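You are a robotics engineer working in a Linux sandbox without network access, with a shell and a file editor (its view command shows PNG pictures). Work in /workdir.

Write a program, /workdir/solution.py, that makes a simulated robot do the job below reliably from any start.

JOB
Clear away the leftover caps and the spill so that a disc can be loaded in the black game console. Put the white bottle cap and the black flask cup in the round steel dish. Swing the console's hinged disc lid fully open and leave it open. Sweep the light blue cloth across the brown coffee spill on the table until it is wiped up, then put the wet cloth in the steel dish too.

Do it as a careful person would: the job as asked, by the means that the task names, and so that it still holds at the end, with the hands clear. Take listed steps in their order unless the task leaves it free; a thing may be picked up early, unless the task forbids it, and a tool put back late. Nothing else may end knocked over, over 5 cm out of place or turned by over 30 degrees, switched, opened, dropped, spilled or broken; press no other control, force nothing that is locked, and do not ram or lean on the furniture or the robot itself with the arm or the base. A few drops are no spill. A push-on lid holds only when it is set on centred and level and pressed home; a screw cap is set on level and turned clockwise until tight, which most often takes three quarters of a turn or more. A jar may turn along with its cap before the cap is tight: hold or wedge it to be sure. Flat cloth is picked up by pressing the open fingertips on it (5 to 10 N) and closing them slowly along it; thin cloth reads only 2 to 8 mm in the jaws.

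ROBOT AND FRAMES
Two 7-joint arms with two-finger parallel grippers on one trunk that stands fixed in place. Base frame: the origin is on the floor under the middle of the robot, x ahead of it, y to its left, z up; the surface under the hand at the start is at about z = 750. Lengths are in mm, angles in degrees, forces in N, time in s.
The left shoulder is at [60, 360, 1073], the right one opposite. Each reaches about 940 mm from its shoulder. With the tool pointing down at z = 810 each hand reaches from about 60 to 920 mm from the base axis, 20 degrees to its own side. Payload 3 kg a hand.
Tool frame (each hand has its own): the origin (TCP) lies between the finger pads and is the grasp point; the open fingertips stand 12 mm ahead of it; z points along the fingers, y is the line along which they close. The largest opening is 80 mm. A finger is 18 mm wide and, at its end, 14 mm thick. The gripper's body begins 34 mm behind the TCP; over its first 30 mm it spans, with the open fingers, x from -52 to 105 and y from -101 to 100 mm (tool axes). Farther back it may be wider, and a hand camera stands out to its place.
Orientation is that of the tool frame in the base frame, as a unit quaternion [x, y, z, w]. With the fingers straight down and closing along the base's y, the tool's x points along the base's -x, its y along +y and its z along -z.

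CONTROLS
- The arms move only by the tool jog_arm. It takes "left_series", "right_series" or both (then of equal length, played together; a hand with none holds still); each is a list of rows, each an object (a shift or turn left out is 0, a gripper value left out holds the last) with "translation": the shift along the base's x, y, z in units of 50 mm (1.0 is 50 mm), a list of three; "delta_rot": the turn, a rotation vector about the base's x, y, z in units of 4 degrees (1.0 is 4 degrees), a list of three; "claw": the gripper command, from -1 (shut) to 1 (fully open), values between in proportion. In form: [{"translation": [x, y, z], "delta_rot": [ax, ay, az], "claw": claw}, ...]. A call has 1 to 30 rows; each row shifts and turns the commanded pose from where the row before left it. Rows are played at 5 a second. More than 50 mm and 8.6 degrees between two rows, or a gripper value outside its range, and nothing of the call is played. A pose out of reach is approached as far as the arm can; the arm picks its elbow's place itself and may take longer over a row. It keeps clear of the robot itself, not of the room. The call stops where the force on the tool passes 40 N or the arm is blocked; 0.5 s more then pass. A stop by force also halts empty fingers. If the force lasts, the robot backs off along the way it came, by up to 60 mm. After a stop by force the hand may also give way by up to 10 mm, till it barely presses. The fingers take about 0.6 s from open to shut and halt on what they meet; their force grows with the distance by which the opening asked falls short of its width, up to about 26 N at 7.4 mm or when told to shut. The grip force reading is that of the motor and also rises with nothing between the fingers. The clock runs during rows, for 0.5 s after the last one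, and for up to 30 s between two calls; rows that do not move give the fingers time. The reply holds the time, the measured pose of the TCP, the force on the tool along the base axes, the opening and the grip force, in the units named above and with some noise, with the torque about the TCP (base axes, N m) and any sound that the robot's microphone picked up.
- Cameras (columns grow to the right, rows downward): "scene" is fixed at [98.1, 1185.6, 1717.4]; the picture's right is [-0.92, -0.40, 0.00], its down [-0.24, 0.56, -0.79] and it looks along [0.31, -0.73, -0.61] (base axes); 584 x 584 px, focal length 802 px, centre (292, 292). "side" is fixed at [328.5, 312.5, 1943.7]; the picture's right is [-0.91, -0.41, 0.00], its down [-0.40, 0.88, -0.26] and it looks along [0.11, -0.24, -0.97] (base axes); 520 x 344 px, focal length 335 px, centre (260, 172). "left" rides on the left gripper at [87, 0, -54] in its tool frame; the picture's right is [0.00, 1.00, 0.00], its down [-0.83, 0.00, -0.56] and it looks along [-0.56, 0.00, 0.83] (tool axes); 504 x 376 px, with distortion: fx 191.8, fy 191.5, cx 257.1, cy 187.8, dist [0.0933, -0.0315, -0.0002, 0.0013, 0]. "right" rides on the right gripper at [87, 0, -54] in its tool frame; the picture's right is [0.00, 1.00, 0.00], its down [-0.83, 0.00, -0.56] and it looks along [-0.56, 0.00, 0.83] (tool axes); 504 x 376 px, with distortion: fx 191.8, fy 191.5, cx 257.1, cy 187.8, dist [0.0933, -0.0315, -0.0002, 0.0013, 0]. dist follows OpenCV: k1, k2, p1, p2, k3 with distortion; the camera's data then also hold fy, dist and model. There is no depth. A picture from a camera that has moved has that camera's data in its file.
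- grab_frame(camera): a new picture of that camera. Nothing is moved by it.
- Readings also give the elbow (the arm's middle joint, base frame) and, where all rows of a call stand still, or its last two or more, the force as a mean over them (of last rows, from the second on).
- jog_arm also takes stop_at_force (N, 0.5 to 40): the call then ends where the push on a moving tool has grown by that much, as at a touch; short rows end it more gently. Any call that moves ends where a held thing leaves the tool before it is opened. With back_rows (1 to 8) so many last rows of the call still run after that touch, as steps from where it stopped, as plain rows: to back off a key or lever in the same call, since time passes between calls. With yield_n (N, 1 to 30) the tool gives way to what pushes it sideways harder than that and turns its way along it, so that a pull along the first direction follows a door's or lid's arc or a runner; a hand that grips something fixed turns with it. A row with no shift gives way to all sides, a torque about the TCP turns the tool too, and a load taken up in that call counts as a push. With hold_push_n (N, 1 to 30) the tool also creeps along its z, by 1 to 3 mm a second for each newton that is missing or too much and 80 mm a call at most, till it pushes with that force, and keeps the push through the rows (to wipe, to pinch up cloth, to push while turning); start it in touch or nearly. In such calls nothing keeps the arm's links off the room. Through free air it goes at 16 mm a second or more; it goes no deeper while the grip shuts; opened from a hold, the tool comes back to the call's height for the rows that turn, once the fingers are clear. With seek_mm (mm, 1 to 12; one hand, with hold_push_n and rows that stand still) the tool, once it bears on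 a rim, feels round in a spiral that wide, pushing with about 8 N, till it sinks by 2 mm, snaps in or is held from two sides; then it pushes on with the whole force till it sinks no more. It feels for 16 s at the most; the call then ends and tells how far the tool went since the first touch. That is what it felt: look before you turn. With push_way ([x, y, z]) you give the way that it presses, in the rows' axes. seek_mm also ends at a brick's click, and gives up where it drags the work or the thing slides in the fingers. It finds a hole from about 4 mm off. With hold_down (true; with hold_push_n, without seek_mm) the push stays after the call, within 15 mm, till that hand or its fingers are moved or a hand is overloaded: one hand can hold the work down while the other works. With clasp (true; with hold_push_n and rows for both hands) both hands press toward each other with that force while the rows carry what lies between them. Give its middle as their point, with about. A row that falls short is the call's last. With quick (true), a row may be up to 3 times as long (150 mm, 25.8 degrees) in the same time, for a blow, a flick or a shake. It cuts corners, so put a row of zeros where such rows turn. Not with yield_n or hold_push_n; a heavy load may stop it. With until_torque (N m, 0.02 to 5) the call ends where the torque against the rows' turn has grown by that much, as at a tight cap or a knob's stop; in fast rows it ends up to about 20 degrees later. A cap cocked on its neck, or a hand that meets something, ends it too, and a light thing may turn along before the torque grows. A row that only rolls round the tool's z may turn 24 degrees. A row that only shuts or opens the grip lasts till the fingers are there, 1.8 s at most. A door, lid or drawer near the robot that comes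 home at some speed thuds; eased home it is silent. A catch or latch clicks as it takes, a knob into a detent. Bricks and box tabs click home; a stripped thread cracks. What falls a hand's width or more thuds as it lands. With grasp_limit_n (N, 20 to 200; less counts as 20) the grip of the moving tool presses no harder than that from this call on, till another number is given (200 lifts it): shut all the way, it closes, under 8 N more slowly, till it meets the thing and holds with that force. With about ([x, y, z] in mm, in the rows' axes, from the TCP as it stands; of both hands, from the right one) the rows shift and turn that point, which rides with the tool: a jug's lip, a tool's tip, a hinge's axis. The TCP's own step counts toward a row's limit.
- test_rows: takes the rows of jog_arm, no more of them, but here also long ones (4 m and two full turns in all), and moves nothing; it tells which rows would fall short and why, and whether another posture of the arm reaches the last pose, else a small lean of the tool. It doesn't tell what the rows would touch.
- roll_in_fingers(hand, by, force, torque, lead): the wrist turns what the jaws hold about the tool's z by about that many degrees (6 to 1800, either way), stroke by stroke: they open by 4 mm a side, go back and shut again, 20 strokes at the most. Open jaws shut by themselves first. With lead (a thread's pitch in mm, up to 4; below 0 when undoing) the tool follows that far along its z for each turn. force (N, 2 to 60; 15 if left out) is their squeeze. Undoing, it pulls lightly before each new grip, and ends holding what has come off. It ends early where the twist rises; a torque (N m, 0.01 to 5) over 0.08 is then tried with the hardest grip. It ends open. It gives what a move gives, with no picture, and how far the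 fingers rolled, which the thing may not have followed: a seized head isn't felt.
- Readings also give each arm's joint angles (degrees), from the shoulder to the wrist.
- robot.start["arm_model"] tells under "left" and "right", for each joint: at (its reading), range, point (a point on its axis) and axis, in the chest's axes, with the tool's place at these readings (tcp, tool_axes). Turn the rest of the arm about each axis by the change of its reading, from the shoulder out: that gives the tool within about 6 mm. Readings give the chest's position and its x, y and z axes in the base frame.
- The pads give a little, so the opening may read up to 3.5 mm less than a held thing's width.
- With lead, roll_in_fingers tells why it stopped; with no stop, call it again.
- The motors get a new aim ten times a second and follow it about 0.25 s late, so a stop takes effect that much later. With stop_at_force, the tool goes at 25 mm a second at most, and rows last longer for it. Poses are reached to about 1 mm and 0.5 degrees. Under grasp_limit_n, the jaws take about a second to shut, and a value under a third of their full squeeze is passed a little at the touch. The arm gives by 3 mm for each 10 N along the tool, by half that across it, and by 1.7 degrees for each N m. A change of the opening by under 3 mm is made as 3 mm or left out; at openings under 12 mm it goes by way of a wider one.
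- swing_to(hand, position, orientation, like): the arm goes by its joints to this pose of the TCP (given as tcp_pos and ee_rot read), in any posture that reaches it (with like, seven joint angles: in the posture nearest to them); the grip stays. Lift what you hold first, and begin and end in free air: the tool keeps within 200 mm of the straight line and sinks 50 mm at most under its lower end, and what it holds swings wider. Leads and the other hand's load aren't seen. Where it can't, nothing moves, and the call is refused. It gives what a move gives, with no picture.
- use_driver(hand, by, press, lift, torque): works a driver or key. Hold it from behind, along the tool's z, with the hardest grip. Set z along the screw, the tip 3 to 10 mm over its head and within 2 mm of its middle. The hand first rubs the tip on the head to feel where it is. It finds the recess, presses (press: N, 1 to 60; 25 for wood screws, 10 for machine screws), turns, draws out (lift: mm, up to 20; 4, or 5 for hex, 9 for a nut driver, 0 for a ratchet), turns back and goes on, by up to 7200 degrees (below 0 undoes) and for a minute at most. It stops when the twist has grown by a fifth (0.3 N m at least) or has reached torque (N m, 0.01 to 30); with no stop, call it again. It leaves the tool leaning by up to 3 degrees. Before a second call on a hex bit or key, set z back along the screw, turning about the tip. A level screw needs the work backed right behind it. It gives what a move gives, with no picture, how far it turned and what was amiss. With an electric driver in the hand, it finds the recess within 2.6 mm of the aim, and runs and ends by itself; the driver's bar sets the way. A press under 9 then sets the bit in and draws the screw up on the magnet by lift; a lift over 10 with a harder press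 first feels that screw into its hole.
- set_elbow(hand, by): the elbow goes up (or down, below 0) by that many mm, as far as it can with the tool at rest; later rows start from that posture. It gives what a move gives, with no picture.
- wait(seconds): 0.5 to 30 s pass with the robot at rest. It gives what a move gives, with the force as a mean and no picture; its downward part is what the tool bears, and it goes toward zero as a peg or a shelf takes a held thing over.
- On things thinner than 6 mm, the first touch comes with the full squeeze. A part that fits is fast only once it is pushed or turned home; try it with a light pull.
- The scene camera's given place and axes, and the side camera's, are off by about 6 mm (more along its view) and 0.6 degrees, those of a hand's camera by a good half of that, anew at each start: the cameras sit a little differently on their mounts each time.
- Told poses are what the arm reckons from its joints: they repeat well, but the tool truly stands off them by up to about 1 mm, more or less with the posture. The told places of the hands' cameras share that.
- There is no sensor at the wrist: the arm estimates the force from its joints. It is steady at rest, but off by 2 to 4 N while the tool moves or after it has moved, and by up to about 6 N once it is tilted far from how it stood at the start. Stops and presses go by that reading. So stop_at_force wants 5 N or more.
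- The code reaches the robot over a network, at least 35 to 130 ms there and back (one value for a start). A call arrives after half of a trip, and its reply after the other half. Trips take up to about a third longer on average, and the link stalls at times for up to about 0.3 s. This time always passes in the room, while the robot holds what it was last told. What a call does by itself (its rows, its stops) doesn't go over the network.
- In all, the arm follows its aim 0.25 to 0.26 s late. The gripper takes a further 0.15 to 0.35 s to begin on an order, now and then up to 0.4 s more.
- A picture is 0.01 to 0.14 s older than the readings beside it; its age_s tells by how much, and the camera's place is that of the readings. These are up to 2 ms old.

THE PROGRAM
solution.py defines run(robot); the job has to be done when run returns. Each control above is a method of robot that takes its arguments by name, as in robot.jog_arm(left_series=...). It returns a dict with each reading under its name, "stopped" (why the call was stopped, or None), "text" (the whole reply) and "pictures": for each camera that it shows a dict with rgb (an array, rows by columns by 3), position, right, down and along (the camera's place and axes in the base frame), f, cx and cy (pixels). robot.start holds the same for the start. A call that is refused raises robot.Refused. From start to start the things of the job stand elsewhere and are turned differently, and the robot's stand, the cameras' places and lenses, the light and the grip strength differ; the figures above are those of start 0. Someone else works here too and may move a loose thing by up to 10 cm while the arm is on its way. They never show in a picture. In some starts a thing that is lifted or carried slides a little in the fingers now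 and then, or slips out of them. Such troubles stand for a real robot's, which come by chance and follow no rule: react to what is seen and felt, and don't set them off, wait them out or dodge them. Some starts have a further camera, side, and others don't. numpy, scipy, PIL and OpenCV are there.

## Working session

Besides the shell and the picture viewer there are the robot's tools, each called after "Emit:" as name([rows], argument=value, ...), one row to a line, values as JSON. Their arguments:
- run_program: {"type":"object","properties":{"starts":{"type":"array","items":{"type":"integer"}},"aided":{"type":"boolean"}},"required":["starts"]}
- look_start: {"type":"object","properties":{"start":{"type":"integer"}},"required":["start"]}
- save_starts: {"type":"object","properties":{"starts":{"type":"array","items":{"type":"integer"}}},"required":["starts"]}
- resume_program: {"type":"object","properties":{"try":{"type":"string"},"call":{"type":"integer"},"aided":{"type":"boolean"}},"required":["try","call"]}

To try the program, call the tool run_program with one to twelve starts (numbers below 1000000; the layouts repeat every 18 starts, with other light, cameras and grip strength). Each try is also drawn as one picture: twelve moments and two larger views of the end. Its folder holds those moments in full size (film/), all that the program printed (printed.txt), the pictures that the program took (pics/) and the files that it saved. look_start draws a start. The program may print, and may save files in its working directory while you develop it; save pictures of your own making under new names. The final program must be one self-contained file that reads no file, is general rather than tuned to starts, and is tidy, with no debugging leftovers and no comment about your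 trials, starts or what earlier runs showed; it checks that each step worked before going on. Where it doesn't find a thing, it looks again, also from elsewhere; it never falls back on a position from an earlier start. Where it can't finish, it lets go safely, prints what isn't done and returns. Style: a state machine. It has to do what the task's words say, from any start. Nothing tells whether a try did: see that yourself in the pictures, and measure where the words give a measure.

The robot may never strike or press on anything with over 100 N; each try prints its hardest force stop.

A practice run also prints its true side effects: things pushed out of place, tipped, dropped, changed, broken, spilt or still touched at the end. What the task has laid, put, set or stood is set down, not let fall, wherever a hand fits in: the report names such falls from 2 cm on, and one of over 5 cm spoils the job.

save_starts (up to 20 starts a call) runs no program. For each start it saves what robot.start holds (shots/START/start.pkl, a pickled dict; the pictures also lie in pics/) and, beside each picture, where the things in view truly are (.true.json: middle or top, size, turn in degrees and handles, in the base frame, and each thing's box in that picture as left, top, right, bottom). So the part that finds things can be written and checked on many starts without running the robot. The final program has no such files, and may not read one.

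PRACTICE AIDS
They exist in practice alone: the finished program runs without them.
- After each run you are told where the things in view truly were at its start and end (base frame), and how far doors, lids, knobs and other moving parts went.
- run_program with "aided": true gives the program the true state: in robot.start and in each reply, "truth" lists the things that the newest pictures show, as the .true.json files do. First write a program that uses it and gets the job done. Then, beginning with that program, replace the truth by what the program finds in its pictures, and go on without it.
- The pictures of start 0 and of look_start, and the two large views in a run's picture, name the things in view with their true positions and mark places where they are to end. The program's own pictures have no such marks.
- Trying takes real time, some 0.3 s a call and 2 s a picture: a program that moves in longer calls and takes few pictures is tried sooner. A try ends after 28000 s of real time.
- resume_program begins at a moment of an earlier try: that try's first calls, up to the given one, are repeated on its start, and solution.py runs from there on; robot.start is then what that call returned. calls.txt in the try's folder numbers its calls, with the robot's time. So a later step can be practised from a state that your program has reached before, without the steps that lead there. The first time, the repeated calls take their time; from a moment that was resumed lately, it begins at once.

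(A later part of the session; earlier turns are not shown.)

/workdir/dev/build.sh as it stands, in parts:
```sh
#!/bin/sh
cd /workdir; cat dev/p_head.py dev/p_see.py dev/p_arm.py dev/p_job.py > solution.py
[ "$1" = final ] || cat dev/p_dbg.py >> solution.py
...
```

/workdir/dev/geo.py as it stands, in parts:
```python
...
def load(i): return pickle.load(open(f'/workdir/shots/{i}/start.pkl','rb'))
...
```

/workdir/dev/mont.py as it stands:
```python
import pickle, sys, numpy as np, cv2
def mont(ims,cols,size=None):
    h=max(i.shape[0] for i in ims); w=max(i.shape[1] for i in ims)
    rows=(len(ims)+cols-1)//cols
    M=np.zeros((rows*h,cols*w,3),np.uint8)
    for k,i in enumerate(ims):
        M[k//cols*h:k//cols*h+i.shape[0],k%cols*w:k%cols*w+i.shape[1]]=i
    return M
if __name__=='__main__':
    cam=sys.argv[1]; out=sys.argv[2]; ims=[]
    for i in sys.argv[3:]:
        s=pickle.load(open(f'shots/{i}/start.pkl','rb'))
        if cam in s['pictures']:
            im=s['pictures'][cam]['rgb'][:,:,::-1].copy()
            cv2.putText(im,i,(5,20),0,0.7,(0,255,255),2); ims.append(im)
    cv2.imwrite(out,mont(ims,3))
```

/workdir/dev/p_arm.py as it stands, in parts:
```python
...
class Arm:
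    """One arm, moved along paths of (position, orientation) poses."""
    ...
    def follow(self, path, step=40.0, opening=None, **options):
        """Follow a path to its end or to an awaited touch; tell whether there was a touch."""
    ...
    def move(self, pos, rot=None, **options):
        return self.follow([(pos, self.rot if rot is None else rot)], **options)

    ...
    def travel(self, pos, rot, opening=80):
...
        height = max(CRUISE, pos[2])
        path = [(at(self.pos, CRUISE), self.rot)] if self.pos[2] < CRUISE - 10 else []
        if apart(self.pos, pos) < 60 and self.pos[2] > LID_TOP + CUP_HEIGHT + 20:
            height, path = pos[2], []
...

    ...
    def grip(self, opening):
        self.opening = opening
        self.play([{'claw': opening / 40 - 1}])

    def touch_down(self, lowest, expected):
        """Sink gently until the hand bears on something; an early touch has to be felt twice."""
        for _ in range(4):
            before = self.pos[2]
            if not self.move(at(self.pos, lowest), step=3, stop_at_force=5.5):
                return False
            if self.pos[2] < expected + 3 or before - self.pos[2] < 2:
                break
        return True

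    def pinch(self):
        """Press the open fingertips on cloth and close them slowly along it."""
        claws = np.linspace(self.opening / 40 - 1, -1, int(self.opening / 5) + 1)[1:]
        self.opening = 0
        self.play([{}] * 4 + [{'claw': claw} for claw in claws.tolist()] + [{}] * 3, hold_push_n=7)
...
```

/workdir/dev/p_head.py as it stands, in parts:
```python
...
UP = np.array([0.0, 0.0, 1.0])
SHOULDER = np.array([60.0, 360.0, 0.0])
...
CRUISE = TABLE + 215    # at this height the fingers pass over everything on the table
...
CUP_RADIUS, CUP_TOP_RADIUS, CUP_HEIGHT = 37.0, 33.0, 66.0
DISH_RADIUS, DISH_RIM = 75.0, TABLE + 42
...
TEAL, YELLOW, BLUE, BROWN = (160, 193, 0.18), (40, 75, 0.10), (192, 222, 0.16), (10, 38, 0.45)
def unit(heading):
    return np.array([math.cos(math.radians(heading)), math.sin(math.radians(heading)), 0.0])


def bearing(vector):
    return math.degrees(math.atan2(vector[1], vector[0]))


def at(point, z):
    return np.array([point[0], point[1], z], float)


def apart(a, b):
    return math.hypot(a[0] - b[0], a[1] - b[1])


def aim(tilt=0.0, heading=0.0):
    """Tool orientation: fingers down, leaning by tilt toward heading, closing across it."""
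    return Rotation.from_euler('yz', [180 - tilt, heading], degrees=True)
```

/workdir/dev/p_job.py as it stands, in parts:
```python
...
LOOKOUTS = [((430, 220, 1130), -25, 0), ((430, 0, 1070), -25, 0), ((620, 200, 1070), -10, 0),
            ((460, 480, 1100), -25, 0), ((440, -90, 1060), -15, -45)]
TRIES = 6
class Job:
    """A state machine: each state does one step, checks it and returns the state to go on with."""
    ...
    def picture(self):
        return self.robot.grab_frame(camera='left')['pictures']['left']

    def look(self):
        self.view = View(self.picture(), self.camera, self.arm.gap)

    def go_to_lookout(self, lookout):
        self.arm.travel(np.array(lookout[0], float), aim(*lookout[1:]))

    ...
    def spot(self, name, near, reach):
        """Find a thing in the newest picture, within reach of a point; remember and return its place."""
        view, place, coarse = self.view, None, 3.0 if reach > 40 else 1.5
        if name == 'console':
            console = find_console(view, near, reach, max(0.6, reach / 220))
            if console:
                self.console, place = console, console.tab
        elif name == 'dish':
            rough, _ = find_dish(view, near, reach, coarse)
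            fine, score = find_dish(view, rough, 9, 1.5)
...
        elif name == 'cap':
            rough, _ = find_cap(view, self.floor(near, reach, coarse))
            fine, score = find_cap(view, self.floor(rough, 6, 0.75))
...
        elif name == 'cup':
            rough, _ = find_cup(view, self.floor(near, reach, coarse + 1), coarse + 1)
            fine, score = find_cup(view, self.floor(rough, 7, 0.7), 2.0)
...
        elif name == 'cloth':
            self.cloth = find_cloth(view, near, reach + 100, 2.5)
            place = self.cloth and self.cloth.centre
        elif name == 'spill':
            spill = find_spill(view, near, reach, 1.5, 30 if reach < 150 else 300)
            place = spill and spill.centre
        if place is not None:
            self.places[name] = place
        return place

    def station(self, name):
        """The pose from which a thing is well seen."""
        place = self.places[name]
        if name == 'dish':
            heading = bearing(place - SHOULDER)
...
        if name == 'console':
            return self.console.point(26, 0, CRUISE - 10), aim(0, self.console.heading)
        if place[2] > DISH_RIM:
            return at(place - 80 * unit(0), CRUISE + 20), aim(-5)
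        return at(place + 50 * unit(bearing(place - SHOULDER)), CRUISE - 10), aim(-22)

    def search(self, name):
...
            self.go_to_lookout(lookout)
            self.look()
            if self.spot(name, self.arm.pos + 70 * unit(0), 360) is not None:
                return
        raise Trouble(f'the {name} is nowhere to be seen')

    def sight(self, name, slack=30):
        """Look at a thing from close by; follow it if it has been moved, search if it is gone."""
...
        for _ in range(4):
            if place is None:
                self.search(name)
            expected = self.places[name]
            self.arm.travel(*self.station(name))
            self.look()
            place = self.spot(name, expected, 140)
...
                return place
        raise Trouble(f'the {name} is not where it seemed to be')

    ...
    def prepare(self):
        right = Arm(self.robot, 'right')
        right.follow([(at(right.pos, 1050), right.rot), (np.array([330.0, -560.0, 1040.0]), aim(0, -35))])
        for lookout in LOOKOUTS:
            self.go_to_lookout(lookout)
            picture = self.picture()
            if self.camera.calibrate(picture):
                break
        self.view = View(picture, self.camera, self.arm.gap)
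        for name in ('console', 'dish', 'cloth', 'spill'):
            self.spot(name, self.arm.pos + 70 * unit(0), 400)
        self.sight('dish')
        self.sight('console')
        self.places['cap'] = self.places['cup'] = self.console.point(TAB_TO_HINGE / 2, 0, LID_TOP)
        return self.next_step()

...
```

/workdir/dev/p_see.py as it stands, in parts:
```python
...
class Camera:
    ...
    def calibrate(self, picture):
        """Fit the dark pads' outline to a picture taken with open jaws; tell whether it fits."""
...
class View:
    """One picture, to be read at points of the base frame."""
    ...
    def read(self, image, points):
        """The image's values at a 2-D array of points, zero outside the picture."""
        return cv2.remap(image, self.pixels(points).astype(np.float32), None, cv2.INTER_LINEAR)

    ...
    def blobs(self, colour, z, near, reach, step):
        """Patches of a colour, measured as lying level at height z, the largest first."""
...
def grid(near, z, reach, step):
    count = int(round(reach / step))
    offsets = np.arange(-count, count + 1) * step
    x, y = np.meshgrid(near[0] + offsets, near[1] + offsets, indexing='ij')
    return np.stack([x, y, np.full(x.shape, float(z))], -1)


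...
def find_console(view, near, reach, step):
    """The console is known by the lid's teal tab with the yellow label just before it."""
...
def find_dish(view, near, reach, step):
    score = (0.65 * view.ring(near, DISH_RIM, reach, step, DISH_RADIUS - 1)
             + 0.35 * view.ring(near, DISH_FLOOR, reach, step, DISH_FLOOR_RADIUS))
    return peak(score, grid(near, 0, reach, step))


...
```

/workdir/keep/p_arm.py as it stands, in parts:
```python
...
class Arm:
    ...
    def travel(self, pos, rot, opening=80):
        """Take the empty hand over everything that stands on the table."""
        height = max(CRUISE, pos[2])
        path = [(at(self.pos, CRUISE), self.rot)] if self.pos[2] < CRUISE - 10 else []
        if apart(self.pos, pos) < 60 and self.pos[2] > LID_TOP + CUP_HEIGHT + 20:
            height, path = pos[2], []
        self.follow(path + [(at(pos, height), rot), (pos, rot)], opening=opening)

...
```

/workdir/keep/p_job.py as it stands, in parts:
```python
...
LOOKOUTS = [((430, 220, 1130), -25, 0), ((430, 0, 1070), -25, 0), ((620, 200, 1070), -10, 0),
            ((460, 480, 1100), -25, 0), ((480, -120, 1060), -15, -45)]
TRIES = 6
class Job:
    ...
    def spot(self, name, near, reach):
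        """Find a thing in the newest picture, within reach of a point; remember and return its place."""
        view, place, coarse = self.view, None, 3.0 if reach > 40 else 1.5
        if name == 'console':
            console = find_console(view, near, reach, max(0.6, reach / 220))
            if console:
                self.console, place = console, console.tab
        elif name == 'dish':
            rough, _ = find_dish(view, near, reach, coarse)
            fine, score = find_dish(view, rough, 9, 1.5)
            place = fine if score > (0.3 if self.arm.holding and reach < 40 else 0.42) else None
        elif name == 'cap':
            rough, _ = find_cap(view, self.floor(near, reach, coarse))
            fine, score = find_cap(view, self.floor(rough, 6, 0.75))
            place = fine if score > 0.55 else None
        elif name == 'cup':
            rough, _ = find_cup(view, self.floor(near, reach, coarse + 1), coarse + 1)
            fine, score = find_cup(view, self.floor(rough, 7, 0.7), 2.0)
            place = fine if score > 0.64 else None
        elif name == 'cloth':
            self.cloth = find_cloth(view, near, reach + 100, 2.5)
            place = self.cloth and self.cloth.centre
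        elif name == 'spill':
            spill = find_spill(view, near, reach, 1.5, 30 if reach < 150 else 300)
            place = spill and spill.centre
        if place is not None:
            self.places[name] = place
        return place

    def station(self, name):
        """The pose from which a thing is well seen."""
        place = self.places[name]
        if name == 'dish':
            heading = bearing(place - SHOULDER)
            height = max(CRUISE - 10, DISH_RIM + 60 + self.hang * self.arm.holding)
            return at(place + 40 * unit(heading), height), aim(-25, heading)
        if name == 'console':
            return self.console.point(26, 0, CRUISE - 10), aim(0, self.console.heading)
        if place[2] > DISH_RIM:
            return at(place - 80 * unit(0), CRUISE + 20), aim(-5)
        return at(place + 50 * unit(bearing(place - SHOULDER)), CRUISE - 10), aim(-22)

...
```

```bash
cd /workdir; python3 - <<'E'
s=open('dev/p_arm.py').read()
s=s.replace('''        """Take the empty hand over everything that stands on the table."""''','''        """Take the hand over everything that stands on the table; empty jaws open on the way."""''')
s=s.replace("self.follow(path + [(at(pos, height), rot), (pos, rot)], opening=opening)","self.follow(path + [(at(pos, height), rot), (pos, rot)], opening=None if self.holding else opening)")
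open('dev/p_arm.py','w').write(s)

s=open('dev/p_job.py').read()
s=s.replace("((480, -120, 1060), -15, -45)]","((440, -90, 1060), -15, -45)]")
s=s.replace("place = fine if score > (0.3 if self.arm.holding and reach < 40 else 0.42) else None",
            "place = fine if score > (0.5 if reach > 200 else 0.3 if self.arm.holding else 0.42) else None")
s=s.replace("place = fine if score > 0.55 else None","place = fine if score > 0.62 else None")
s=s.replace("place = fine if score > 0.64 else None","place = fine if score > 0.48 else None")
s=s.replace('''            height = max(CRUISE - 10, DISH_RIM + 60 + self.hang * self.arm.holding)
            return at(place + 40 * unit(heading), height), aim(-25, heading)
''','''            if self.arm.holding and self.hang > CUP_HEIGHT:
                beside = place + 50 * unit(heading) + 150 * unit(heading + 90)
                return at(beside, DISH_RIM + 60 + self.hang), aim(-10, heading)
            return at(place + 40 * unit(heading), CRUISE - 10), aim(-25, heading)
''')
s=s.replace('''        for lookout in LOOKOUTS:
            self.go_to_lookout(lookout)
            self.look()
            if self.spot(name''','''        last_seen = self.places.get(name, LOOKOUTS[1][0])
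        for lookout in sorted(LOOKOUTS, key=lambda lookout: apart(lookout[0], last_seen)):
            self.go_to_lookout(lookout)
            self.look()
            if self.spot(name''')
s=s.replace('''        for _ in range(4):
            if name not in self.places:
                self.search(name)
            expected = self.places[name]
            self.arm.travel(*self.station(name))
            self.look()
            place = self.spot(name, expected, 140)
            if place is None:
                del self.places[name]
            elif apart(place, expected) < slack:
                return place
''','''        place = self.places.get(name)
        for _ in range(4):
            if place is None:
                self.search(name)
            expected = self.places[name]
            self.arm.travel(*self.station(name))
            self.look()
            place = self.spot(name, expected, 140)
            if place is not None and apart(place, expected) < slack:
                return place
''')
open('dev/p_job.py','w').write(s)
E
cat runs/019_start102/calls.txt | cut -c1-110 | tail -22
```

```text
79 142.7 s jog_arm
80 142.8 s grab_frame
81 145.2 s jog_arm
82 145.3 s grab_frame
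83 147.3 s jog_arm
84 148.3 s jog_arm
85 150.5 s jog_arm
86 152.1 s jog_arm
87 161.3 s jog_arm
88 164.7 s jog_arm
89 168.0 s jog_arm
90 170.4 s jog_arm
91 170.5 s grab_frame
92 171.3 s jog_arm
93 178.6 s jog_arm
94 182.6 s jog_arm
95 184.4 s jog_arm
96 186.6 s jog_arm
97 188.3 s jog_arm
98 188.4 s grab_frame
99 189.2 s jog_arm
100 191.8 s jog_arm
```

```bash
cd /workdir; cat > dev/p_exp.py <<'E'

# ---- experiment harness
import pickle, glob, json, os
from PIL import Image
CORNER = 40
def restore(robot):
    job = Job(robot); best = None
    for f in sorted(glob.glob('/workdir/runs/*/log.pkl')):
        if f.split('/')[-2] < '018': continue
        l = pickle.load(open(f, 'rb'))
        if not l or l[0]['tag'] != 'prepare': continue
        for i, e in enumerate(l):
            d = np.linalg.norm(e['pos'] - job.arm.pos)
            if best is None or d < best[0]: best = (d, f, l, i)
    d, f, l, i = best; print('restored', f.split('/')[-2], i, l[i]['tag'], round(d, 2))
    job.camera.calibrate(l[0]['pic']); job.places = dict(l[i]['places'])
    e = [e for e in l[:i + 1] if e['found'].get('console') is not None][-1]
    job.console = find_console(View(e['pic'], job.camera, e['gap']), e['found']['console'], 140, 0.6)
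    job.free_side = bearing(job.places['dish'] - SHOULDER)
    if job.arm.gap < 78: job.arm.opening = 0
    job.name = f.split('/')[-2][-3:]
    return job
def snap(job, name, cam='scene'):
    p = job.robot.grab_frame(camera=cam)['pictures'][cam]
    pickle.dump(dict(pic=p, pos=job.arm.pos, quat=job.arm.rot.as_quat(), places=job.places), open(f'{name}.pkl', 'wb'))
def top(job, name):
    d = job.sight('dish'); v = job.view
    im = v.read(v.rgb, grid(d, DISH_RIM, 130, 0.7))[::-1, ::-1]
    im = np.ascontiguousarray(np.clip(im * (170 / np.percentile(im, 90)), 0, 255).astype(np.uint8))
    cv2.circle(im, (im.shape[1] // 2,) * 2, 107, (255, 255, 0), 1)
    pts = np.vstack([b.points for b in v.blobs(BLUE, DISH_RIM, d, 150, 2)]) - d; r = np.linalg.norm(pts[:, :2], axis=1)
    text = '%s %s in %d out %d max %d' % (job.name, name, 4 * (r < 78).sum(), 4 * (r >= 78).sum(), r.max()); print(text)
    cv2.putText(im, text, (4, 14), 0, 0.5, (255, 255, 0), 1); Image.fromarray(im).save(f'top_{name}.png')
E
cat > dev/exp.sh <<'E'
#!/bin/sh
cd /workdir; cat dev/p_head.py dev/p_see.py dev/p_arm.py dev/p_job.py dev/p_exp.py $1 > solution.py; python3 -m py_compile solution.py
E
chmod +x dev/exp.sh
cat > dev/e1.py <<'E'
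def run(robot):
    job = restore(robot); job.hang = 190; arm = job.arm
    dish = job.sight('dish'); print(find_dish(job.view, dish, 9, 1.5), job.places['dish']); snap(job, 'look', 'left')
    right = Arm(robot, 'right'); h = job.free_side
    arm.move(at(dish + 85 * unit(h) - 8 * unit(h + 90), arm.pos[2]), aim(0, h), step=20)
    right.follow([(at(dish + 40 * unit(h) + 230 * unit(h - 55), 1000), aim(20, 20)), (at(dish + 40 * unit(h) + 210 * unit(h - 55), 900), aim(40, h + 125 - 20))])
    out, side = unit(h), unit(h + 90)
    for n, (distance, height, tilt) in enumerate(((85, 200, 0), (75, 170, 0), (60, 130, 0), (52, 100, -5), (45, 70, -10), (38, 8, -20))):
        arm.move(at(dish + distance * out - 8 * side, DISH_RIM + height), aim(tilt, h), step=6, stop_at_force=9)
        snap(job, 'r%d' % n, 'right')
    arm.grip(30); arm.move(arm.pos + 110 * UP + 10 * out, step=15); snap(job, 'r6', 'right')
    top(job, 'base')
E
dev/exp.sh dev/e1.py; for r in 018_start100 018_start101 019_start102 019_start103 019_start104 019_start105 019_start106 019_start107 019_start108 019_start109; do echo $r $(grep grab_frame runs/$r/calls.txt | sed -n '18,21p' | cut -d' ' -f1); done
```

```text
018_start100 80 89 96
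018_start101 80 89 96
019_start102 82 91 98
019_start103 80 89 96
019_start104 82 91 93 96
019_start105 82 91 98 100
019_start106 71 82 84 93
019_start107 80 89 96
019_start108 82 91 98
019_start109 67 69 83 85
```

Emit:
resume_program(try="019_start102", call=91)

```text
start 102: the program crashed; ended at 177 s after 5 calls; force stops 0; side effects: cloth is still touched; picture: runs/020_start102/film.png
truly, at the start (base frame, mm): bottle cap middle [750.0, 170.0, 819.0], turned -90.0 degrees; steel parts dish middle [305.0, -27.0, 771.0], turned -156.0 degrees; flask cup middle [820.0, 220.0, 844.0], turned -90.0 degrees; disc lid middle [796.0, 203.0, 809.0], turned to -0.0 degrees (shut 0.0, open 100.0); microfibre cloth middle [350.0, 428.0, 753.0], its own corners [[254.0, 511.0, 754.0], [266.0, 333.0, 753.0], [445.0, 345.0, 755.0], [434.0, 524.0, 753.0]], 100% lying open; hook pick middle [545.0, -55.0, 758.0], turned 1.0 degrees; cotton bud middle [520.0, -8.0, 752.0], turned 17.0 degrees; torch button middle [495.0, 120.0, 770.0], slid to -0.0 (shut 0.0, open 2.0); wooden toothpick middle [515.0, -102.0, 751.0], turned 13.0 degrees; pocket torch middle [495.0, 135.0, 760.0], turned -90.0 degrees; console power plug middle [657.0, 52.0, 779.0], turned -90.0 degrees; small glass dish middle [575.0, -145.0, 767.0], turned -90.0 degrees; console power button middle [722.0, 66.0, 807.0], slid to -0.0 (shut 0.0, open 2.0); console power cord middle [692.0, -4.0, 763.0]; alcohol bottle middle [589.0, -279.0, 846.0], turned 42.0 degrees; console video plug middle [565.0, 247.0, 755.0], turned -140.0 degrees
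truly, at the end (base frame, mm): bottle cap middle [347.0, -22.0, 773.0], turned -98.0 degrees; steel parts dish middle [306.0, -27.0, 771.0], turned -154.0 degrees; flask cup middle [291.0, -7.0, 797.0], turned -142.0 degrees; disc lid middle [890.0, 203.0, 890.0], turned to 100.0 degrees (shut 0.0, open 100.0); microfibre cloth middle [340.0, -87.0, 951.0], its own corners [[351.0, -111.0, 904.0], [331.0, -33.0, 844.0], [360.0, -143.0, 910.0], [365.0, -134.0, 1045.0]], 25% lying open; hook pick middle [545.0, -55.0, 758.0], turned 1.0 degrees; wooden toothpick middle [515.0, -102.0, 751.0], turned 13.0 degrees; cotton bud middle [520.0, -8.0, 752.0], turned 17.0 degrees; small glass dish middle [575.0, -145.0, 767.0], turned -90.0 degrees; alcohol bottle middle [589.0, -279.0, 846.0], turned 42.0 degrees; torch button middle [495.0, 120.0, 770.0], slid to -0.0 (shut 0.0, open 2.0); pocket torch middle [495.0, 135.0, 760.0], turned -90.0 degrees; flowered mug middle [559.0, -620.0, 802.0], turned -131.0 degrees; console power plug middle [657.0, 52.0, 779.0], turned -90.0 degrees
truly, parts that move: disc lid turns from 0 (shut) to 100 (open) degrees: -0 at the start, -0 to 100 on the way, 100 at the end; torch button slides from 0 (shut) to 2 (open) mm: -0 at the start, -0 to -0 on the way, -0 at the end; console power button slides from 0 (shut) to 2 (open) mm: -0 at the start, -0 to -0 on the way, -0 at the end; power strip switch turns from -12 (shut) to 12 (open) degrees: 12 at the start, 12 to 12 on the way, 12 at the end; monitor power button slides from 0 (shut) to 2 (open) mm: -0 at the start, -0 to -0 on the way, -0 at the end; monitor screen turns from -3 (shut) to 12 (open) degrees: -0 at the start, -0 to -0 on the way, -0 at the end; right thumb stick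 turns from 0 (shut) to 20 (open) degrees: 0 at the start, 0 to 0 on the way, 0 at the end; number four button slides from 0 (shut) to 2 (open) mm: -0 at the start, -0 to -0 on the way, -0 at the end
restored 019_start102 18 put_cloth/carry_to_dish/still_there 0.64
(array([305.40039104, -27.73014785,   0.        ]), np.float32(0.53763235)) [305.4079456  -27.93675438   0.        ]
Traceback (most recent call last):
  File "solution.py", line 891, in run
    right.follow([(at(dish + 40 * unit(h) + 230 * unit(h - 55), 1000), aim(20, 20)), (at(dish + 40 * unit(h) + 210 * unit(h - 55), 900), aim(40, h + 125 - 20))])
    ~~~~~~~~~~~~^^^^^^^^^^^^^^^^^^^^^^^^^^^^^^^^^^^^^^^^^^^^^^^^^^^^^^^^^^^^^^^^^^^^^^^^^^^^^^^^^^^^^^^^^^^^^^^^^^^^^^^^^^^^^^^^^^^^^^^^^^^^^^^^^^^^^^^^^^^^^^^^^
  File "solution.py", line 355, in follow
    raise Trouble(f'the {self.side} hand did not get to {np.round(path[-1][0]).tolist()}')
<run_path>.Trouble: the right hand did not get to [248.0, -256.0, 900.0]
```

```bash
cd /workdir; cat > dev/e1.py <<'E'
PATHS = {
 'A': ((85, 200, 0), (80, 178, 0), (15, 165, 0), (15, 130, 0), (25, 100, 0), (38, 60, -10), (38, 5, -20)),
}
def run(robot):
    job = restore(robot); job.hang = 190; arm = job.arm; dish = job.places['dish']; h = job.free_side
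    out, side = unit(h), unit(h + 90); name = 'A'
    path = [(at(dish + d * out - 8 * side, DISH_RIM + z), aim(t, h)) for d, z, t in PATHS[name]]
    arm.move(at(path[0][0], arm.pos[2]), path[0][1], step=20)
    if arm.follow(path, step=6, stop_at_force=9): print('touched', arm.pos[2])
    arm.grip(30); arm.move(arm.pos + 110 * UP + 10 * out, step=15)
    top(job, name)
E
dev/exp.sh dev/e1.py
cat > dev/tops.py <<'E'
import sys,glob,cv2; sys.path.insert(0,'/workdir/dev')
from mont import mont
fs=sorted(glob.glob('/workdir/runs/*/top_*.png'))[-int(sys.argv[1]):]
cv2.imwrite('/workdir/view/a.png',mont([cv2.resize(cv2.imread(f),None,fx=0.8,fy=0.8,interpolation=cv2.INTER_AREA) for f in fs],min(5,len(fs))))
E
```

```text
(no output)
```

Emit:
resume_program(try="019_start102", call=91)

```text
start 102: the program ran to its end; ended at 195 s after 7 calls; force stops 0; side effects: none; picture: runs/021_start102/film.png
truly, at the start (base frame, mm): bottle cap middle [750.0, 170.0, 819.0], turned -90.0 degrees; steel parts dish middle [305.0, -27.0, 771.0], turned -156.0 degrees; flask cup middle [820.0, 220.0, 844.0], turned -90.0 degrees; disc lid middle [796.0, 203.0, 809.0], turned to -0.0 degrees (shut 0.0, open 100.0); microfibre cloth middle [350.0, 428.0, 753.0], its own corners [[254.0, 511.0, 754.0], [266.0, 333.0, 753.0], [445.0, 345.0, 755.0], [434.0, 524.0, 753.0]], 100% lying open; hook pick middle [545.0, -55.0, 758.0], turned 1.0 degrees; cotton bud middle [520.0, -8.0, 752.0], turned 17.0 degrees; torch button middle [495.0, 120.0, 770.0], slid to -0.0 (shut 0.0, open 2.0); wooden toothpick middle [515.0, -102.0, 751.0], turned 13.0 degrees; pocket torch middle [495.0, 135.0, 760.0], turned -90.0 degrees; console power plug middle [657.0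, 52.0, 779.0], turned -90.0 degrees; small glass dish middle [575.0, -145.0, 767.0], turned -90.0 degrees; console power button middle [722.0, 66.0, 807.0], slid to -0.0 (shut 0.0, open 2.0); console power cord middle [692.0, -4.0, 763.0]; alcohol bottle middle [589.0, -279.0, 846.0], turned 42.0 degrees; console video plug middle [565.0, 247.0, 755.0], turned -140.0 degrees
truly, at the end (base frame, mm): bottle cap middle [351.0, -15.0, 773.0], turned -116.0 degrees; steel parts dish middle [306.0, -27.0, 771.0], turned -154.0 degrees; flask cup middle [295.0, -5.0, 797.0], turned -133.0 degrees; disc lid middle [890.0, 203.0, 890.0], turned to 100.0 degrees (shut 0.0, open 100.0); microfibre cloth middle [321.0, -30.0, 819.0], its own corners [[357.0, -35.0, 782.0], [339.0, -13.0, 784.0], [252.0, -51.0, 767.0], [374.0, -85.0, 788.0]], 32% lying open; hook pick middle [545.0, -55.0, 758.0], turned 1.0 degrees; cotton bud middle [520.0, -8.0, 752.0], turned 17.0 degrees; torch button middle [495.0, 120.0, 770.0], slid to -0.0 (shut 0.0, open 2.0); pocket torch middle [495.0, 135.0, 760.0], turned -90.0 degrees; small glass dish middle [575.0, -145.0, 767.0], turned -90.0 degrees; flowered mug middle [559.0, -620.0, 802.0], turned -131.0 degrees; alcohol bottle middle [589.0, -279.0, 846.0], turned 42.0 degrees; console power plug middle [657.0, 52.0, 779.0], turned -90.0 degrees; console power cord middle [692.0, -4.0, 763.0]; console video plug middle [565.0, 247.0, 755.0], turned -140.0 degrees; console power button middle [722.0, 66.0, 807.0], slid to -0.0 (shut 0.0, open 2.0)
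truly, parts that move: disc lid turns from 0 (shut) to 100 (open) degrees: -0 at the start, -0 to 100 on the way, 100 at the end; torch button slides from 0 (shut) to 2 (open) mm: -0 at the start, -0 to -0 on the way, -0 at the end; console power button slides from 0 (shut) to 2 (open) mm: -0 at the start, -0 to -0 on the way, -0 at the end
restored 019_start102 18 put_cloth/carry_to_dish/still_there 0.65
102 A in 9836 out 132 max 84
```

Emit:
resume_program(try="019_start108", call=91)

```text
start 108: the program ran to its end; ended at 193 s after 7 calls; force stops 0; side effects: none; picture: runs/022_start108/film.png
truly, at the start (base frame, mm): bottle cap middle [750.0, 220.0, 819.0], turned -90.0 degrees; steel parts dish middle [298.0, -114.0, 771.0], turned -105.0 degrees; flask cup middle [820.0, 270.0, 844.0], turned -90.0 degrees; disc lid middle [796.0, 253.0, 809.0], turned to -0.0 degrees (shut 0.0, open 100.0); microfibre cloth middle [350.0, 478.0, 753.0], its own corners [[254.0, 561.0, 754.0], [266.0, 383.0, 753.0], [445.0, 395.0, 755.0], [434.0, 574.0, 753.0]], 100% lying open; alcohol bottle middle [571.0, -226.0, 846.0], turned -29.0 degrees; hook pick middle [545.0, -5.0, 758.0], turned 1.0 degrees; small glass dish middle [575.0, -95.0, 767.0], turned -90.0 degrees; wooden toothpick middle [515.0, -52.0, 751.0], turned 13.0 degrees; cotton bud middle [520.0, 42.0, 752.0], turned 17.0 degrees; console power plug middle [657.0, 102.0, 779.0], turned -90.0 degrees; console power button middle [722.0, 116.0, 807.0], slid to -0.0 (shut 0.0, open 2.0); console power cord middle [692.0, 46.0, 763.0]; torch button middle [495.0, 170.0, 770.0], slid to -0.0 (shut 0.0, open 2.0)
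truly, at the end (base frame, mm): bottle cap middle [344.0, -104.0, 773.0], turned -102.0 degrees; steel parts dish middle [298.0, -112.0, 771.0], turned -104.0 degrees; flask cup middle [290.0, -89.0, 797.0], turned -145.0 degrees; disc lid middle [889.0, 253.0, 890.0], turned to 100.0 degrees (shut 0.0, open 100.0); microfibre cloth middle [318.0, -131.0, 807.0], its own corners [[299.0, -128.0, 767.0], [376.0, -129.0, 810.0], [225.0, -126.0, 795.0], [346.0, -187.0, 787.0]], 27% lying open; alcohol bottle middle [571.0, -226.0, 846.0], turned -29.0 degrees; wooden toothpick middle [515.0, -52.0, 751.0], turned 13.0 degrees; hook pick middle [545.0, -5.0, 758.0], turned 1.0 degrees; small glass dish middle [575.0, -95.0, 767.0], turned -90.0 degrees; flowered mug middle [559.0, -570.0, 802.0], turned -131.0 degrees; cotton bud middle [520.0, 42.0, 752.0], turned 17.0 degrees; torch button middle [495.0, 170.0, 770.0], slid to -0.0 (shut 0.0, open 2.0); pocket torch middle [495.0, 185.0, 760.0], turned -90.0 degrees
truly, parts that move: disc lid turns from 0 (shut) to 100 (open) degrees: -0 at the start, -0 to 100 on the way, 100 at the end; console power button slides from 0 (shut) to 2 (open) mm: -0 at the start, -0 to -0 on the way, -0 at the end; torch button slides from 0 (shut) to 2 (open) mm: -0 at the start, -0 to -0 on the way, -0 at the end; power strip switch turns from -12 (shut) to 12 (open) degrees: 12 at the start, 12 to 12 on the way, 12 at the end; blue case lid turns from 0 (shut) to 178 (open) degrees: -0 at the start, -0 to -0 on the way, -0 at the end; monitor power button slides from 0 (shut) to 2 (open) mm: -0 at the start, -0 to -0 on the way, -0 at the end; right thumb stick turns from 0 (shut) to 20 (open) degrees: 0 at the start, 0 to 0 on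 the way, 0 at the end; number four button slides from 0 (shut) to 2 (open) mm: -0 at the start, -0 to -0 on the way, -0 at the end
restored 019_start108 18 put_cloth/carry_to_dish/still_there 0.3
108 A in 8464 out 1048 max 92
```

Emit:
resume_program(try="019_start105", call=91)

```text
start 105: the program ran to its end; ended at 200 s after 7 calls; force stops 0; side effects: none; picture: runs/023_start105/film.png
truly, at the start (base frame, mm): bottle cap middle [800.0, 220.0, 819.0], turned -90.0 degrees; steel parts dish middle [377.0, 82.0, 771.0], turned -101.0 degrees; flask cup middle [870.0, 270.0, 844.0], turned -90.0 degrees; disc lid middle [846.0, 253.0, 809.0], turned to -0.0 degrees (shut 0.0, open 100.0); microfibre cloth middle [400.0, 478.0, 753.0], its own corners [[304.0, 561.0, 754.0], [316.0, 383.0, 753.0], [495.0, 395.0, 755.0], [484.0, 574.0, 753.0]], 100% lying open; right thumb stick middle [607.0, 691.0, 791.0], turned to 0.0 degrees (shut 0.0, open 20.0); number four button middle [582.0, 707.0, 779.0], slid to -0.0 (shut 0.0, open 2.0); right stick dome middle [607.0, 691.0, 778.0], turned to 0.0 degrees (shut 0.0, open 20.0); number three button middle [582.0, 726.0, 779.0], slid to -0.0 (shut 0.0, open 2.0); number two button middle [582.0, 745.0, 779.0], slid to -0.0 (shut 0.0, open 2.0); link button middle [606.0, 735.0, 779.0], slid to -0.0 (shut 0.0, open 2.0); console video plug middle [615.0, 297.0, 755.0], turned -140.0 degrees; alcohol bottle middle [555.0, -211.0, 846.0], turned 0.0 degrees; video lead middle [712.0, 452.0, 754.0]; game controller middle [580.0, 735.0, 764.0], turned -90.0 degrees; number one button middle [582.0, 764.0, 779.0], slid to -0.0 (shut 0.0, open 2.0)
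truly, at the end (base frame, mm): bottle cap middle [418.0, 100.0, 773.0], turned -85.0 degrees; steel parts dish middle [377.0, 82.0, 771.0], turned -101.0 degrees; flask cup middle [359.0, 100.0, 797.0], turned -122.0 degrees; disc lid middle [940.0, 253.0, 890.0], turned to 100.0 degrees (shut 0.0, open 100.0); microfibre cloth middle [429.0, 68.0, 790.0], its own corners [[385.0, 62.0, 767.0], [384.0, 87.0, 833.0], [367.0, 15.0, 793.0], [458.0, -5.0, 756.0]], 41% lying open; hook pick middle [595.0, -5.0, 758.0], turned 1.0 degrees; torch button middle [545.0, 170.0, 770.0], slid to -0.0 (shut 0.0, open 2.0); cotton bud middle [570.0, 42.0, 752.0], turned 17.0 degrees; pocket torch middle [545.0, 185.0, 760.0], turned -90.0 degrees; wooden toothpick middle [565.0, -52.0, 751.0], turned 13.0 degrees; small glass dish middle [625.0, -95.0, 767.0], turned -90.0 degrees; alcohol bottle middle [555.0, -211.0, 846.0], turned 0.0 degrees; console power plug middle [707.0, 102.0, 779.0], turned -90.0 degrees; console video plug middle [615.0, 297.0, 755.0], turned -140.0 degrees; flowered mug middle [609.0, -570.0, 802.0], turned -131.0 degrees; console power cord middle [742.0, 46.0, 763.0]
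truly, parts that move: disc lid turns from 0 (shut) to 100 (open) degrees: -0 at the start, -0 to 100 on the way, 100 at the end; right thumb stick turns from 0 (shut) to 20 (open) degrees: 0 at the start, 0 to 0 on the way, 0 at the end; number four button slides from 0 (shut) to 2 (open) mm: -0 at the start, -0 to -0 on the way, -0 at the end; right stick dome turns from 0 (shut) to 20 (open) degrees: 0 at the start, 0 to 0 on the way, 0 at the end; number three button slides from 0 (shut) to 2 (open) mm: -0 at the start, -0 to -0 on the way, -0 at the end; number two button slides from 0 (shut) to 2 (open) mm: -0 at the start, -0 to -0 on the way, -0 at the end; link button slides from 0 (shut) to 2 (open) mm: -0 at the start, -0 to -0 on the way, -0 at the end; number one button slides from 0 (shut) to 2 (open) mm: -0 at the start, -0 to -0 on the way, -0 at the end
restored 019_start105 18 put_cloth/carry_to_dish/still_there 0.17
105 A in 8192 out 3900 max 122
```

```bash
cd /workdir; python3 dev/tops.py 3
```

```text
(no output)
```

View /workdir/view/a.png

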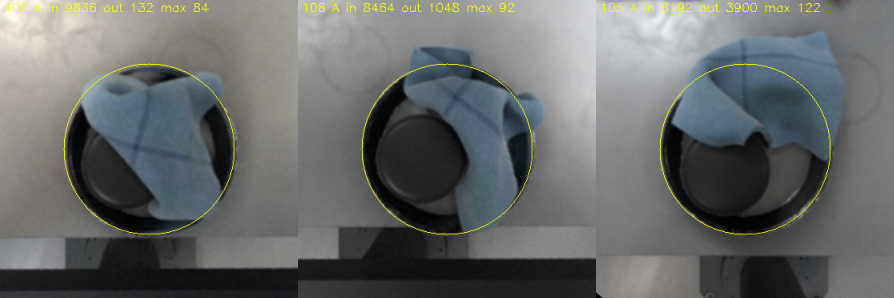

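```bash
cd /workdir; cat > dev/e1.py <<'E'
PATHS = {
 'C': ((48, 35, 205), (48, 30, 175), (40, 3, 148), (38, 0, 100), (36, -10, 16)),
}
def run(robot):
    job = restore(robot); job.hang = 190; arm = job.arm; dish = job.places['dish']; h = job.free_side
    out, side = unit(h), unit(h + 90); name = 'C'
    path = [(at(dish + r * out + t * side, DISH_RIM + z), aim(0, h + 90)) for r, t, z in PATHS[name]]
    arm.move(at(path[0][0], arm.pos[2]), path[0][1], step=20)
    if arm.follow(path, step=6, stop_at_force=9): print('touched', arm.pos[2])
    arm.grip(30); arm.move(arm.pos + 110 * UP, step=15)
    top(job, name)
E
dev/exp.sh dev/e1.py
```

```text
(no output)
```

Emit:
resume_program(try="019_start102", call=91)

```text
start 102: the program ran to its end; ended at 193 s after 7 calls; force stops 0; side effects: none; picture: runs/024_start102/film.png
truly, at the start (base frame, mm): bottle cap middle [750.0, 170.0, 819.0], turned -90.0 degrees; steel parts dish middle [305.0, -27.0, 771.0], turned -156.0 degrees; flask cup middle [820.0, 220.0, 844.0], turned -90.0 degrees; disc lid middle [796.0, 203.0, 809.0], turned to -0.0 degrees (shut 0.0, open 100.0); microfibre cloth middle [350.0, 428.0, 753.0], its own corners [[254.0, 511.0, 754.0], [266.0, 333.0, 753.0], [445.0, 345.0, 755.0], [434.0, 524.0, 753.0]], 100% lying open; hook pick middle [545.0, -55.0, 758.0], turned 1.0 degrees; cotton bud middle [520.0, -8.0, 752.0], turned 17.0 degrees; torch button middle [495.0, 120.0, 770.0], slid to -0.0 (shut 0.0, open 2.0); wooden toothpick middle [515.0, -102.0, 751.0], turned 13.0 degrees; pocket torch middle [495.0, 135.0, 760.0], turned -90.0 degrees; console power plug middle [657.0, 52.0, 779.0], turned -90.0 degrees; small glass dish middle [575.0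, -145.0, 767.0], turned -90.0 degrees; console power button middle [722.0, 66.0, 807.0], slid to -0.0 (shut 0.0, open 2.0); console power cord middle [692.0, -4.0, 763.0]; alcohol bottle middle [589.0, -279.0, 846.0], turned 42.0 degrees; console video plug middle [565.0, 247.0, 755.0], turned -140.0 degrees
truly, at the end (base frame, mm): bottle cap middle [349.0, -22.0, 773.0], turned -97.0 degrees; steel parts dish middle [306.0, -27.0, 771.0], turned -154.0 degrees; flask cup middle [291.0, -8.0, 797.0], turned -143.0 degrees; disc lid middle [890.0, 203.0, 890.0], turned to 100.0 degrees (shut 0.0, open 100.0); microfibre cloth middle [333.0, -57.0, 797.0], its own corners [[345.0, -32.0, 784.0], [307.0, -75.0, 789.0], [362.0, -57.0, 777.0], [328.0, -30.0, 848.0]], 24% lying open; hook pick middle [545.0, -55.0, 758.0], turned 1.0 degrees; cotton bud middle [520.0, -8.0, 752.0], turned 17.0 degrees; torch button middle [495.0, 120.0, 770.0], slid to -0.0 (shut 0.0, open 2.0); pocket torch middle [495.0, 135.0, 760.0], turned -90.0 degrees; small glass dish middle [575.0, -145.0, 767.0], turned -90.0 degrees; flowered mug middle [559.0, -620.0, 802.0], turned -131.0 degrees; alcohol bottle middle [589.0, -279.0, 846.0], turned 42.0 degrees; console power plug middle [657.0, 52.0, 779.0], turned -90.0 degrees; console power cord middle [692.0, -4.0, 763.0]; console video plug middle [565.0, 247.0, 755.0], turned -140.0 degrees; console power button middle [722.0, 66.0, 807.0], slid to -0.0 (shut 0.0, open 2.0)
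truly, parts that move: disc lid turns from 0 (shut) to 100 (open) degrees: -0 at the start, -0 to 100 on the way, 100 at the end; torch button slides from 0 (shut) to 2 (open) mm: -0 at the start, -0 to -0 on the way, -0 at the end; console power button slides from 0 (shut) to 2 (open) mm: -0 at the start, -0 to -0 on the way, -0 at the end
restored 019_start102 18 put_cloth/carry_to_dish/still_there 0.65
102 C in 6528 out 1236 max 112
```

Emit:
resume_program(try="019_start108", call=91)

```text
start 108: the program ran to its end; ended at 195 s after 7 calls; force stops 0; side effects: none; picture: runs/025_start108/film.png
truly, at the start (base frame, mm): bottle cap middle [750.0, 220.0, 819.0], turned -90.0 degrees; steel parts dish middle [298.0, -114.0, 771.0], turned -105.0 degrees; flask cup middle [820.0, 270.0, 844.0], turned -90.0 degrees; disc lid middle [796.0, 253.0, 809.0], turned to -0.0 degrees (shut 0.0, open 100.0); microfibre cloth middle [350.0, 478.0, 753.0], its own corners [[254.0, 561.0, 754.0], [266.0, 383.0, 753.0], [445.0, 395.0, 755.0], [434.0, 574.0, 753.0]], 100% lying open; alcohol bottle middle [571.0, -226.0, 846.0], turned -29.0 degrees; hook pick middle [545.0, -5.0, 758.0], turned 1.0 degrees; small glass dish middle [575.0, -95.0, 767.0], turned -90.0 degrees; wooden toothpick middle [515.0, -52.0, 751.0], turned 13.0 degrees; cotton bud middle [520.0, 42.0, 752.0], turned 17.0 degrees; console power plug middle [657.0, 102.0, 779.0], turned -90.0 degrees; console power button middle [722.0, 116.0, 807.0], slid to -0.0 (shut 0.0, open 2.0); console power cord middle [692.0, 46.0, 763.0]; torch button middle [495.0, 170.0, 770.0], slid to -0.0 (shut 0.0, open 2.0)
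truly, at the end (base frame, mm): bottle cap middle [343.0, -109.0, 773.0], turned -103.0 degrees; steel parts dish middle [298.0, -111.0, 771.0], turned -104.0 degrees; flask cup middle [287.0, -92.0, 797.0], turned -152.0 degrees; disc lid middle [889.0, 253.0, 890.0], turned to 100.0 degrees (shut 0.0, open 100.0); microfibre cloth middle [286.0, -146.0, 802.0], its own corners [[353.0, -110.0, 796.0], [260.0, -99.0, 845.0], [331.0, -150.0, 767.0], [355.0, -140.0, 781.0]], 35% lying open; alcohol bottle middle [571.0, -226.0, 846.0], turned -29.0 degrees; wooden toothpick middle [515.0, -52.0, 751.0], turned 13.0 degrees; hook pick middle [545.0, -5.0, 758.0], turned 1.0 degrees; small glass dish middle [575.0, -95.0, 767.0], turned -90.0 degrees; flowered mug middle [559.0, -570.0, 802.0], turned -131.0 degrees; cotton bud middle [520.0, 42.0, 752.0], turned 17.0 degrees; torch button middle [495.0, 170.0, 770.0], slid to -0.0 (shut 0.0, open 2.0); pocket torch middle [495.0, 185.0, 760.0], turned -90.0 degrees
truly, parts that move: disc lid turns from 0 (shut) to 100 (open) degrees: -0 at the start, -0 to 100 on the way, 100 at the end; console power button slides from 0 (shut) to 2 (open) mm: -0 at the start, -0 to -0 on the way, -0 at the end; torch button slides from 0 (shut) to 2 (open) mm: -0 at the start, -0 to -0 on the way, -0 at the end
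restored 019_start108 18 put_cloth/carry_to_dish/still_there 0.32
108 C in 9824 out 2060 max 107
```

Emit:
resume_program(try="019_start105", call=91)

```text
start 105: the program ran to its end; ended at 201 s after 7 calls; force stops 0; side effects: none; picture: runs/026_start105/film.png
truly, at the start (base frame, mm): bottle cap middle [800.0, 220.0, 819.0], turned -90.0 degrees; steel parts dish middle [377.0, 82.0, 771.0], turned -101.0 degrees; flask cup middle [870.0, 270.0, 844.0], turned -90.0 degrees; disc lid middle [846.0, 253.0, 809.0], turned to -0.0 degrees (shut 0.0, open 100.0); microfibre cloth middle [400.0, 478.0, 753.0], its own corners [[304.0, 561.0, 754.0], [316.0, 383.0, 753.0], [495.0, 395.0, 755.0], [484.0, 574.0, 753.0]], 100% lying open; right thumb stick middle [607.0, 691.0, 791.0], turned to 0.0 degrees (shut 0.0, open 20.0); number four button middle [582.0, 707.0, 779.0], slid to -0.0 (shut 0.0, open 2.0); right stick dome middle [607.0, 691.0, 778.0], turned to 0.0 degrees (shut 0.0, open 20.0); number three button middle [582.0, 726.0, 779.0], slid to -0.0 (shut 0.0, open 2.0); number two button middle [582.0, 745.0, 779.0], slid to -0.0 (shut 0.0, open 2.0); link button middle [606.0, 735.0, 779.0], slid to -0.0 (shut 0.0, open 2.0); console video plug middle [615.0, 297.0, 755.0], turned -140.0 degrees; alcohol bottle middle [555.0, -211.0, 846.0], turned 0.0 degrees; video lead middle [712.0, 452.0, 754.0]; game controller middle [580.0, 735.0, 764.0], turned -90.0 degrees; number one button middle [582.0, 764.0, 779.0], slid to -0.0 (shut 0.0, open 2.0)
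truly, at the end (base frame, mm): bottle cap middle [414.0, 101.0, 773.0], turned -83.0 degrees; steel parts dish middle [376.0, 82.0, 771.0], turned -102.0 degrees; flask cup middle [356.0, 97.0, 797.0], turned -128.0 degrees; disc lid middle [940.0, 253.0, 890.0], turned to 100.0 degrees (shut 0.0, open 100.0); microfibre cloth middle [387.0, 48.0, 795.0], its own corners [[439.0, 90.0, 780.0], [332.0, 65.0, 772.0], [433.0, 65.0, 769.0], [431.0, 80.0, 820.0]], 22% lying open; hook pick middle [595.0, -5.0, 758.0], turned 1.0 degrees; torch button middle [545.0, 170.0, 770.0], slid to -0.0 (shut 0.0, open 2.0); cotton bud middle [570.0, 42.0, 752.0], turned 17.0 degrees; pocket torch middle [545.0, 185.0, 760.0], turned -90.0 degrees; wooden toothpick middle [565.0, -52.0, 751.0], turned 13.0 degrees; small glass dish middle [625.0, -95.0, 767.0], turned -90.0 degrees; alcohol bottle middle [555.0, -211.0, 846.0], turned 0.0 degrees; console power plug middle [707.0, 102.0, 779.0], turned -90.0 degrees; console video plug middle [615.0, 297.0, 755.0], turned -140.0 degrees; flowered mug middle [609.0, -570.0, 802.0], turned -131.0 degrees; console power cord middle [742.0, 46.0, 763.0]
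truly, parts that move: disc lid turns from 0 (shut) to 100 (open) degrees: -0 at the start, -0 to 100 on the way, 100 at the end; right thumb stick turns from 0 (shut) to 20 (open) degrees: 0 at the start, 0 to 0 on the way, 0 at the end; number four button slides from 0 (shut) to 2 (open) mm: -0 at the start, -0 to -0 on the way, -0 at the end; right stick dome turns from 0 (shut) to 20 (open) degrees: 0 at the start, 0 to 0 on the way, 0 at the end; number three button slides from 0 (shut) to 2 (open) mm: -0 at the start, -0 to -0 on the way, -0 at the end; number two button slides from 0 (shut) to 2 (open) mm: -0 at the start, -0 to -0 on the way, -0 at the end; link button slides from 0 (shut) to 2 (open) mm: -0 at the start, -0 to -0 on the way, -0 at the end; number one button slides from 0 (shut) to 2 (open) mm: -0 at the start, -0 to -0 on the way, -0 at the end
restored 019_start105 18 put_cloth/carry_to_dish/still_there 0.3
105 C in 6952 out 888 max 101
```

```bash
cd /workdir; python3 dev/tops.py 3
```

```text
(no output)
```

View /workdir/view/a.png

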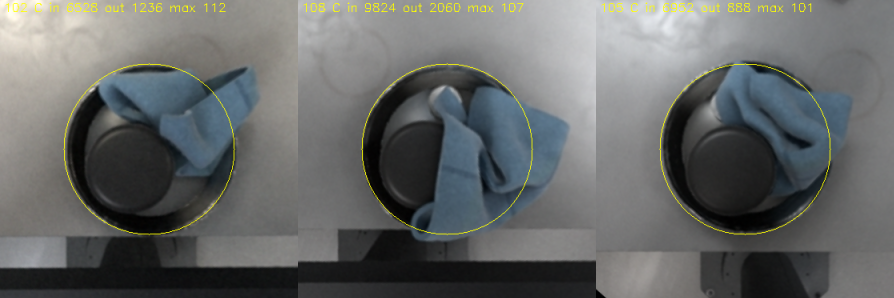

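```bash
cd /workdir; sed -i "s/^ 'C'.*/&\n 'D': ((46, 35, 205), (46, 30, 175), (26, 3, 148), (20, 0, 100), (24, 5, 55), (30, 0, 16)),/; s/name = 'C'/name = 'D'/" dev/e1.py; dev/exp.sh dev/e1.py
```

```text
(no output)
```

Emit:
resume_program(try="019_start102", call=91)

```text
start 102: the program ran to its end; ended at 191 s after 7 calls; force stops 0; side effects: none; picture: runs/027_start102/film.png
truly, at the start (base frame, mm): bottle cap middle [750.0, 170.0, 819.0], turned -90.0 degrees; steel parts dish middle [305.0, -27.0, 771.0], turned -156.0 degrees; flask cup middle [820.0, 220.0, 844.0], turned -90.0 degrees; disc lid middle [796.0, 203.0, 809.0], turned to -0.0 degrees (shut 0.0, open 100.0); microfibre cloth middle [350.0, 428.0, 753.0], its own corners [[254.0, 511.0, 754.0], [266.0, 333.0, 753.0], [445.0, 345.0, 755.0], [434.0, 524.0, 753.0]], 100% lying open; hook pick middle [545.0, -55.0, 758.0], turned 1.0 degrees; cotton bud middle [520.0, -8.0, 752.0], turned 17.0 degrees; torch button middle [495.0, 120.0, 770.0], slid to -0.0 (shut 0.0, open 2.0); wooden toothpick middle [515.0, -102.0, 751.0], turned 13.0 degrees; pocket torch middle [495.0, 135.0, 760.0], turned -90.0 degrees; console power plug middle [657.0, 52.0, 779.0], turned -90.0 degrees; small glass dish middle [575.0, -145.0, 767.0], turned -90.0 degrees; console power button middle [722.0, 66.0, 807.0], slid to -0.0 (shut 0.0, open 2.0); console power cord middle [692.0, -4.0, 763.0]; alcohol bottle middle [589.0, -279.0, 846.0], turned 42.0 degrees; console video plug middle [565.0, 247.0, 755.0], turned -140.0 degrees
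truly, at the end (base frame, mm): bottle cap middle [347.0, -22.0, 773.0], turned -98.0 degrees; steel parts dish middle [306.0, -27.0, 771.0], turned -154.0 degrees; flask cup middle [291.0, -7.0, 797.0], turned -142.0 degrees; disc lid middle [890.0, 203.0, 890.0], turned to 100.0 degrees (shut 0.0, open 100.0); microfibre cloth middle [353.0, -58.0, 794.0], its own corners [[350.0, 17.0, 790.0], [300.0, -49.0, 827.0], [337.0, -72.0, 774.0], [418.0, -78.0, 753.0]], 38% lying open; hook pick middle [545.0, -55.0, 758.0], turned 1.0 degrees; cotton bud middle [520.0, -8.0, 752.0], turned 17.0 degrees; torch button middle [495.0, 120.0, 770.0], slid to -0.0 (shut 0.0, open 2.0); pocket torch middle [495.0, 135.0, 760.0], turned -90.0 degrees; small glass dish middle [575.0, -145.0, 767.0], turned -90.0 degrees; flowered mug middle [559.0, -620.0, 802.0], turned -131.0 degrees; alcohol bottle middle [589.0, -279.0, 846.0], turned 42.0 degrees; console power plug middle [657.0, 52.0, 779.0], turned -90.0 degrees; console power cord middle [692.0, -4.0, 763.0]; console video plug middle [565.0, 247.0, 755.0], turned -140.0 degrees; console power button middle [722.0, 66.0, 807.0], slid to -0.0 (shut 0.0, open 2.0)
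truly, parts that move: disc lid turns from 0 (shut) to 100 (open) degrees: -0 at the start, -0 to 100 on the way, 100 at the end; torch button slides from 0 (shut) to 2 (open) mm: -0 at the start, -0 to -0 on the way, -0 at the end; console power button slides from 0 (shut) to 2 (open) mm: -0 at the start, -0 to -0 on the way, -0 at the end
restored 019_start102 18 put_cloth/carry_to_dish/still_there 0.65
touched 851.7
102 D in 7196 out 4472 max 116
```

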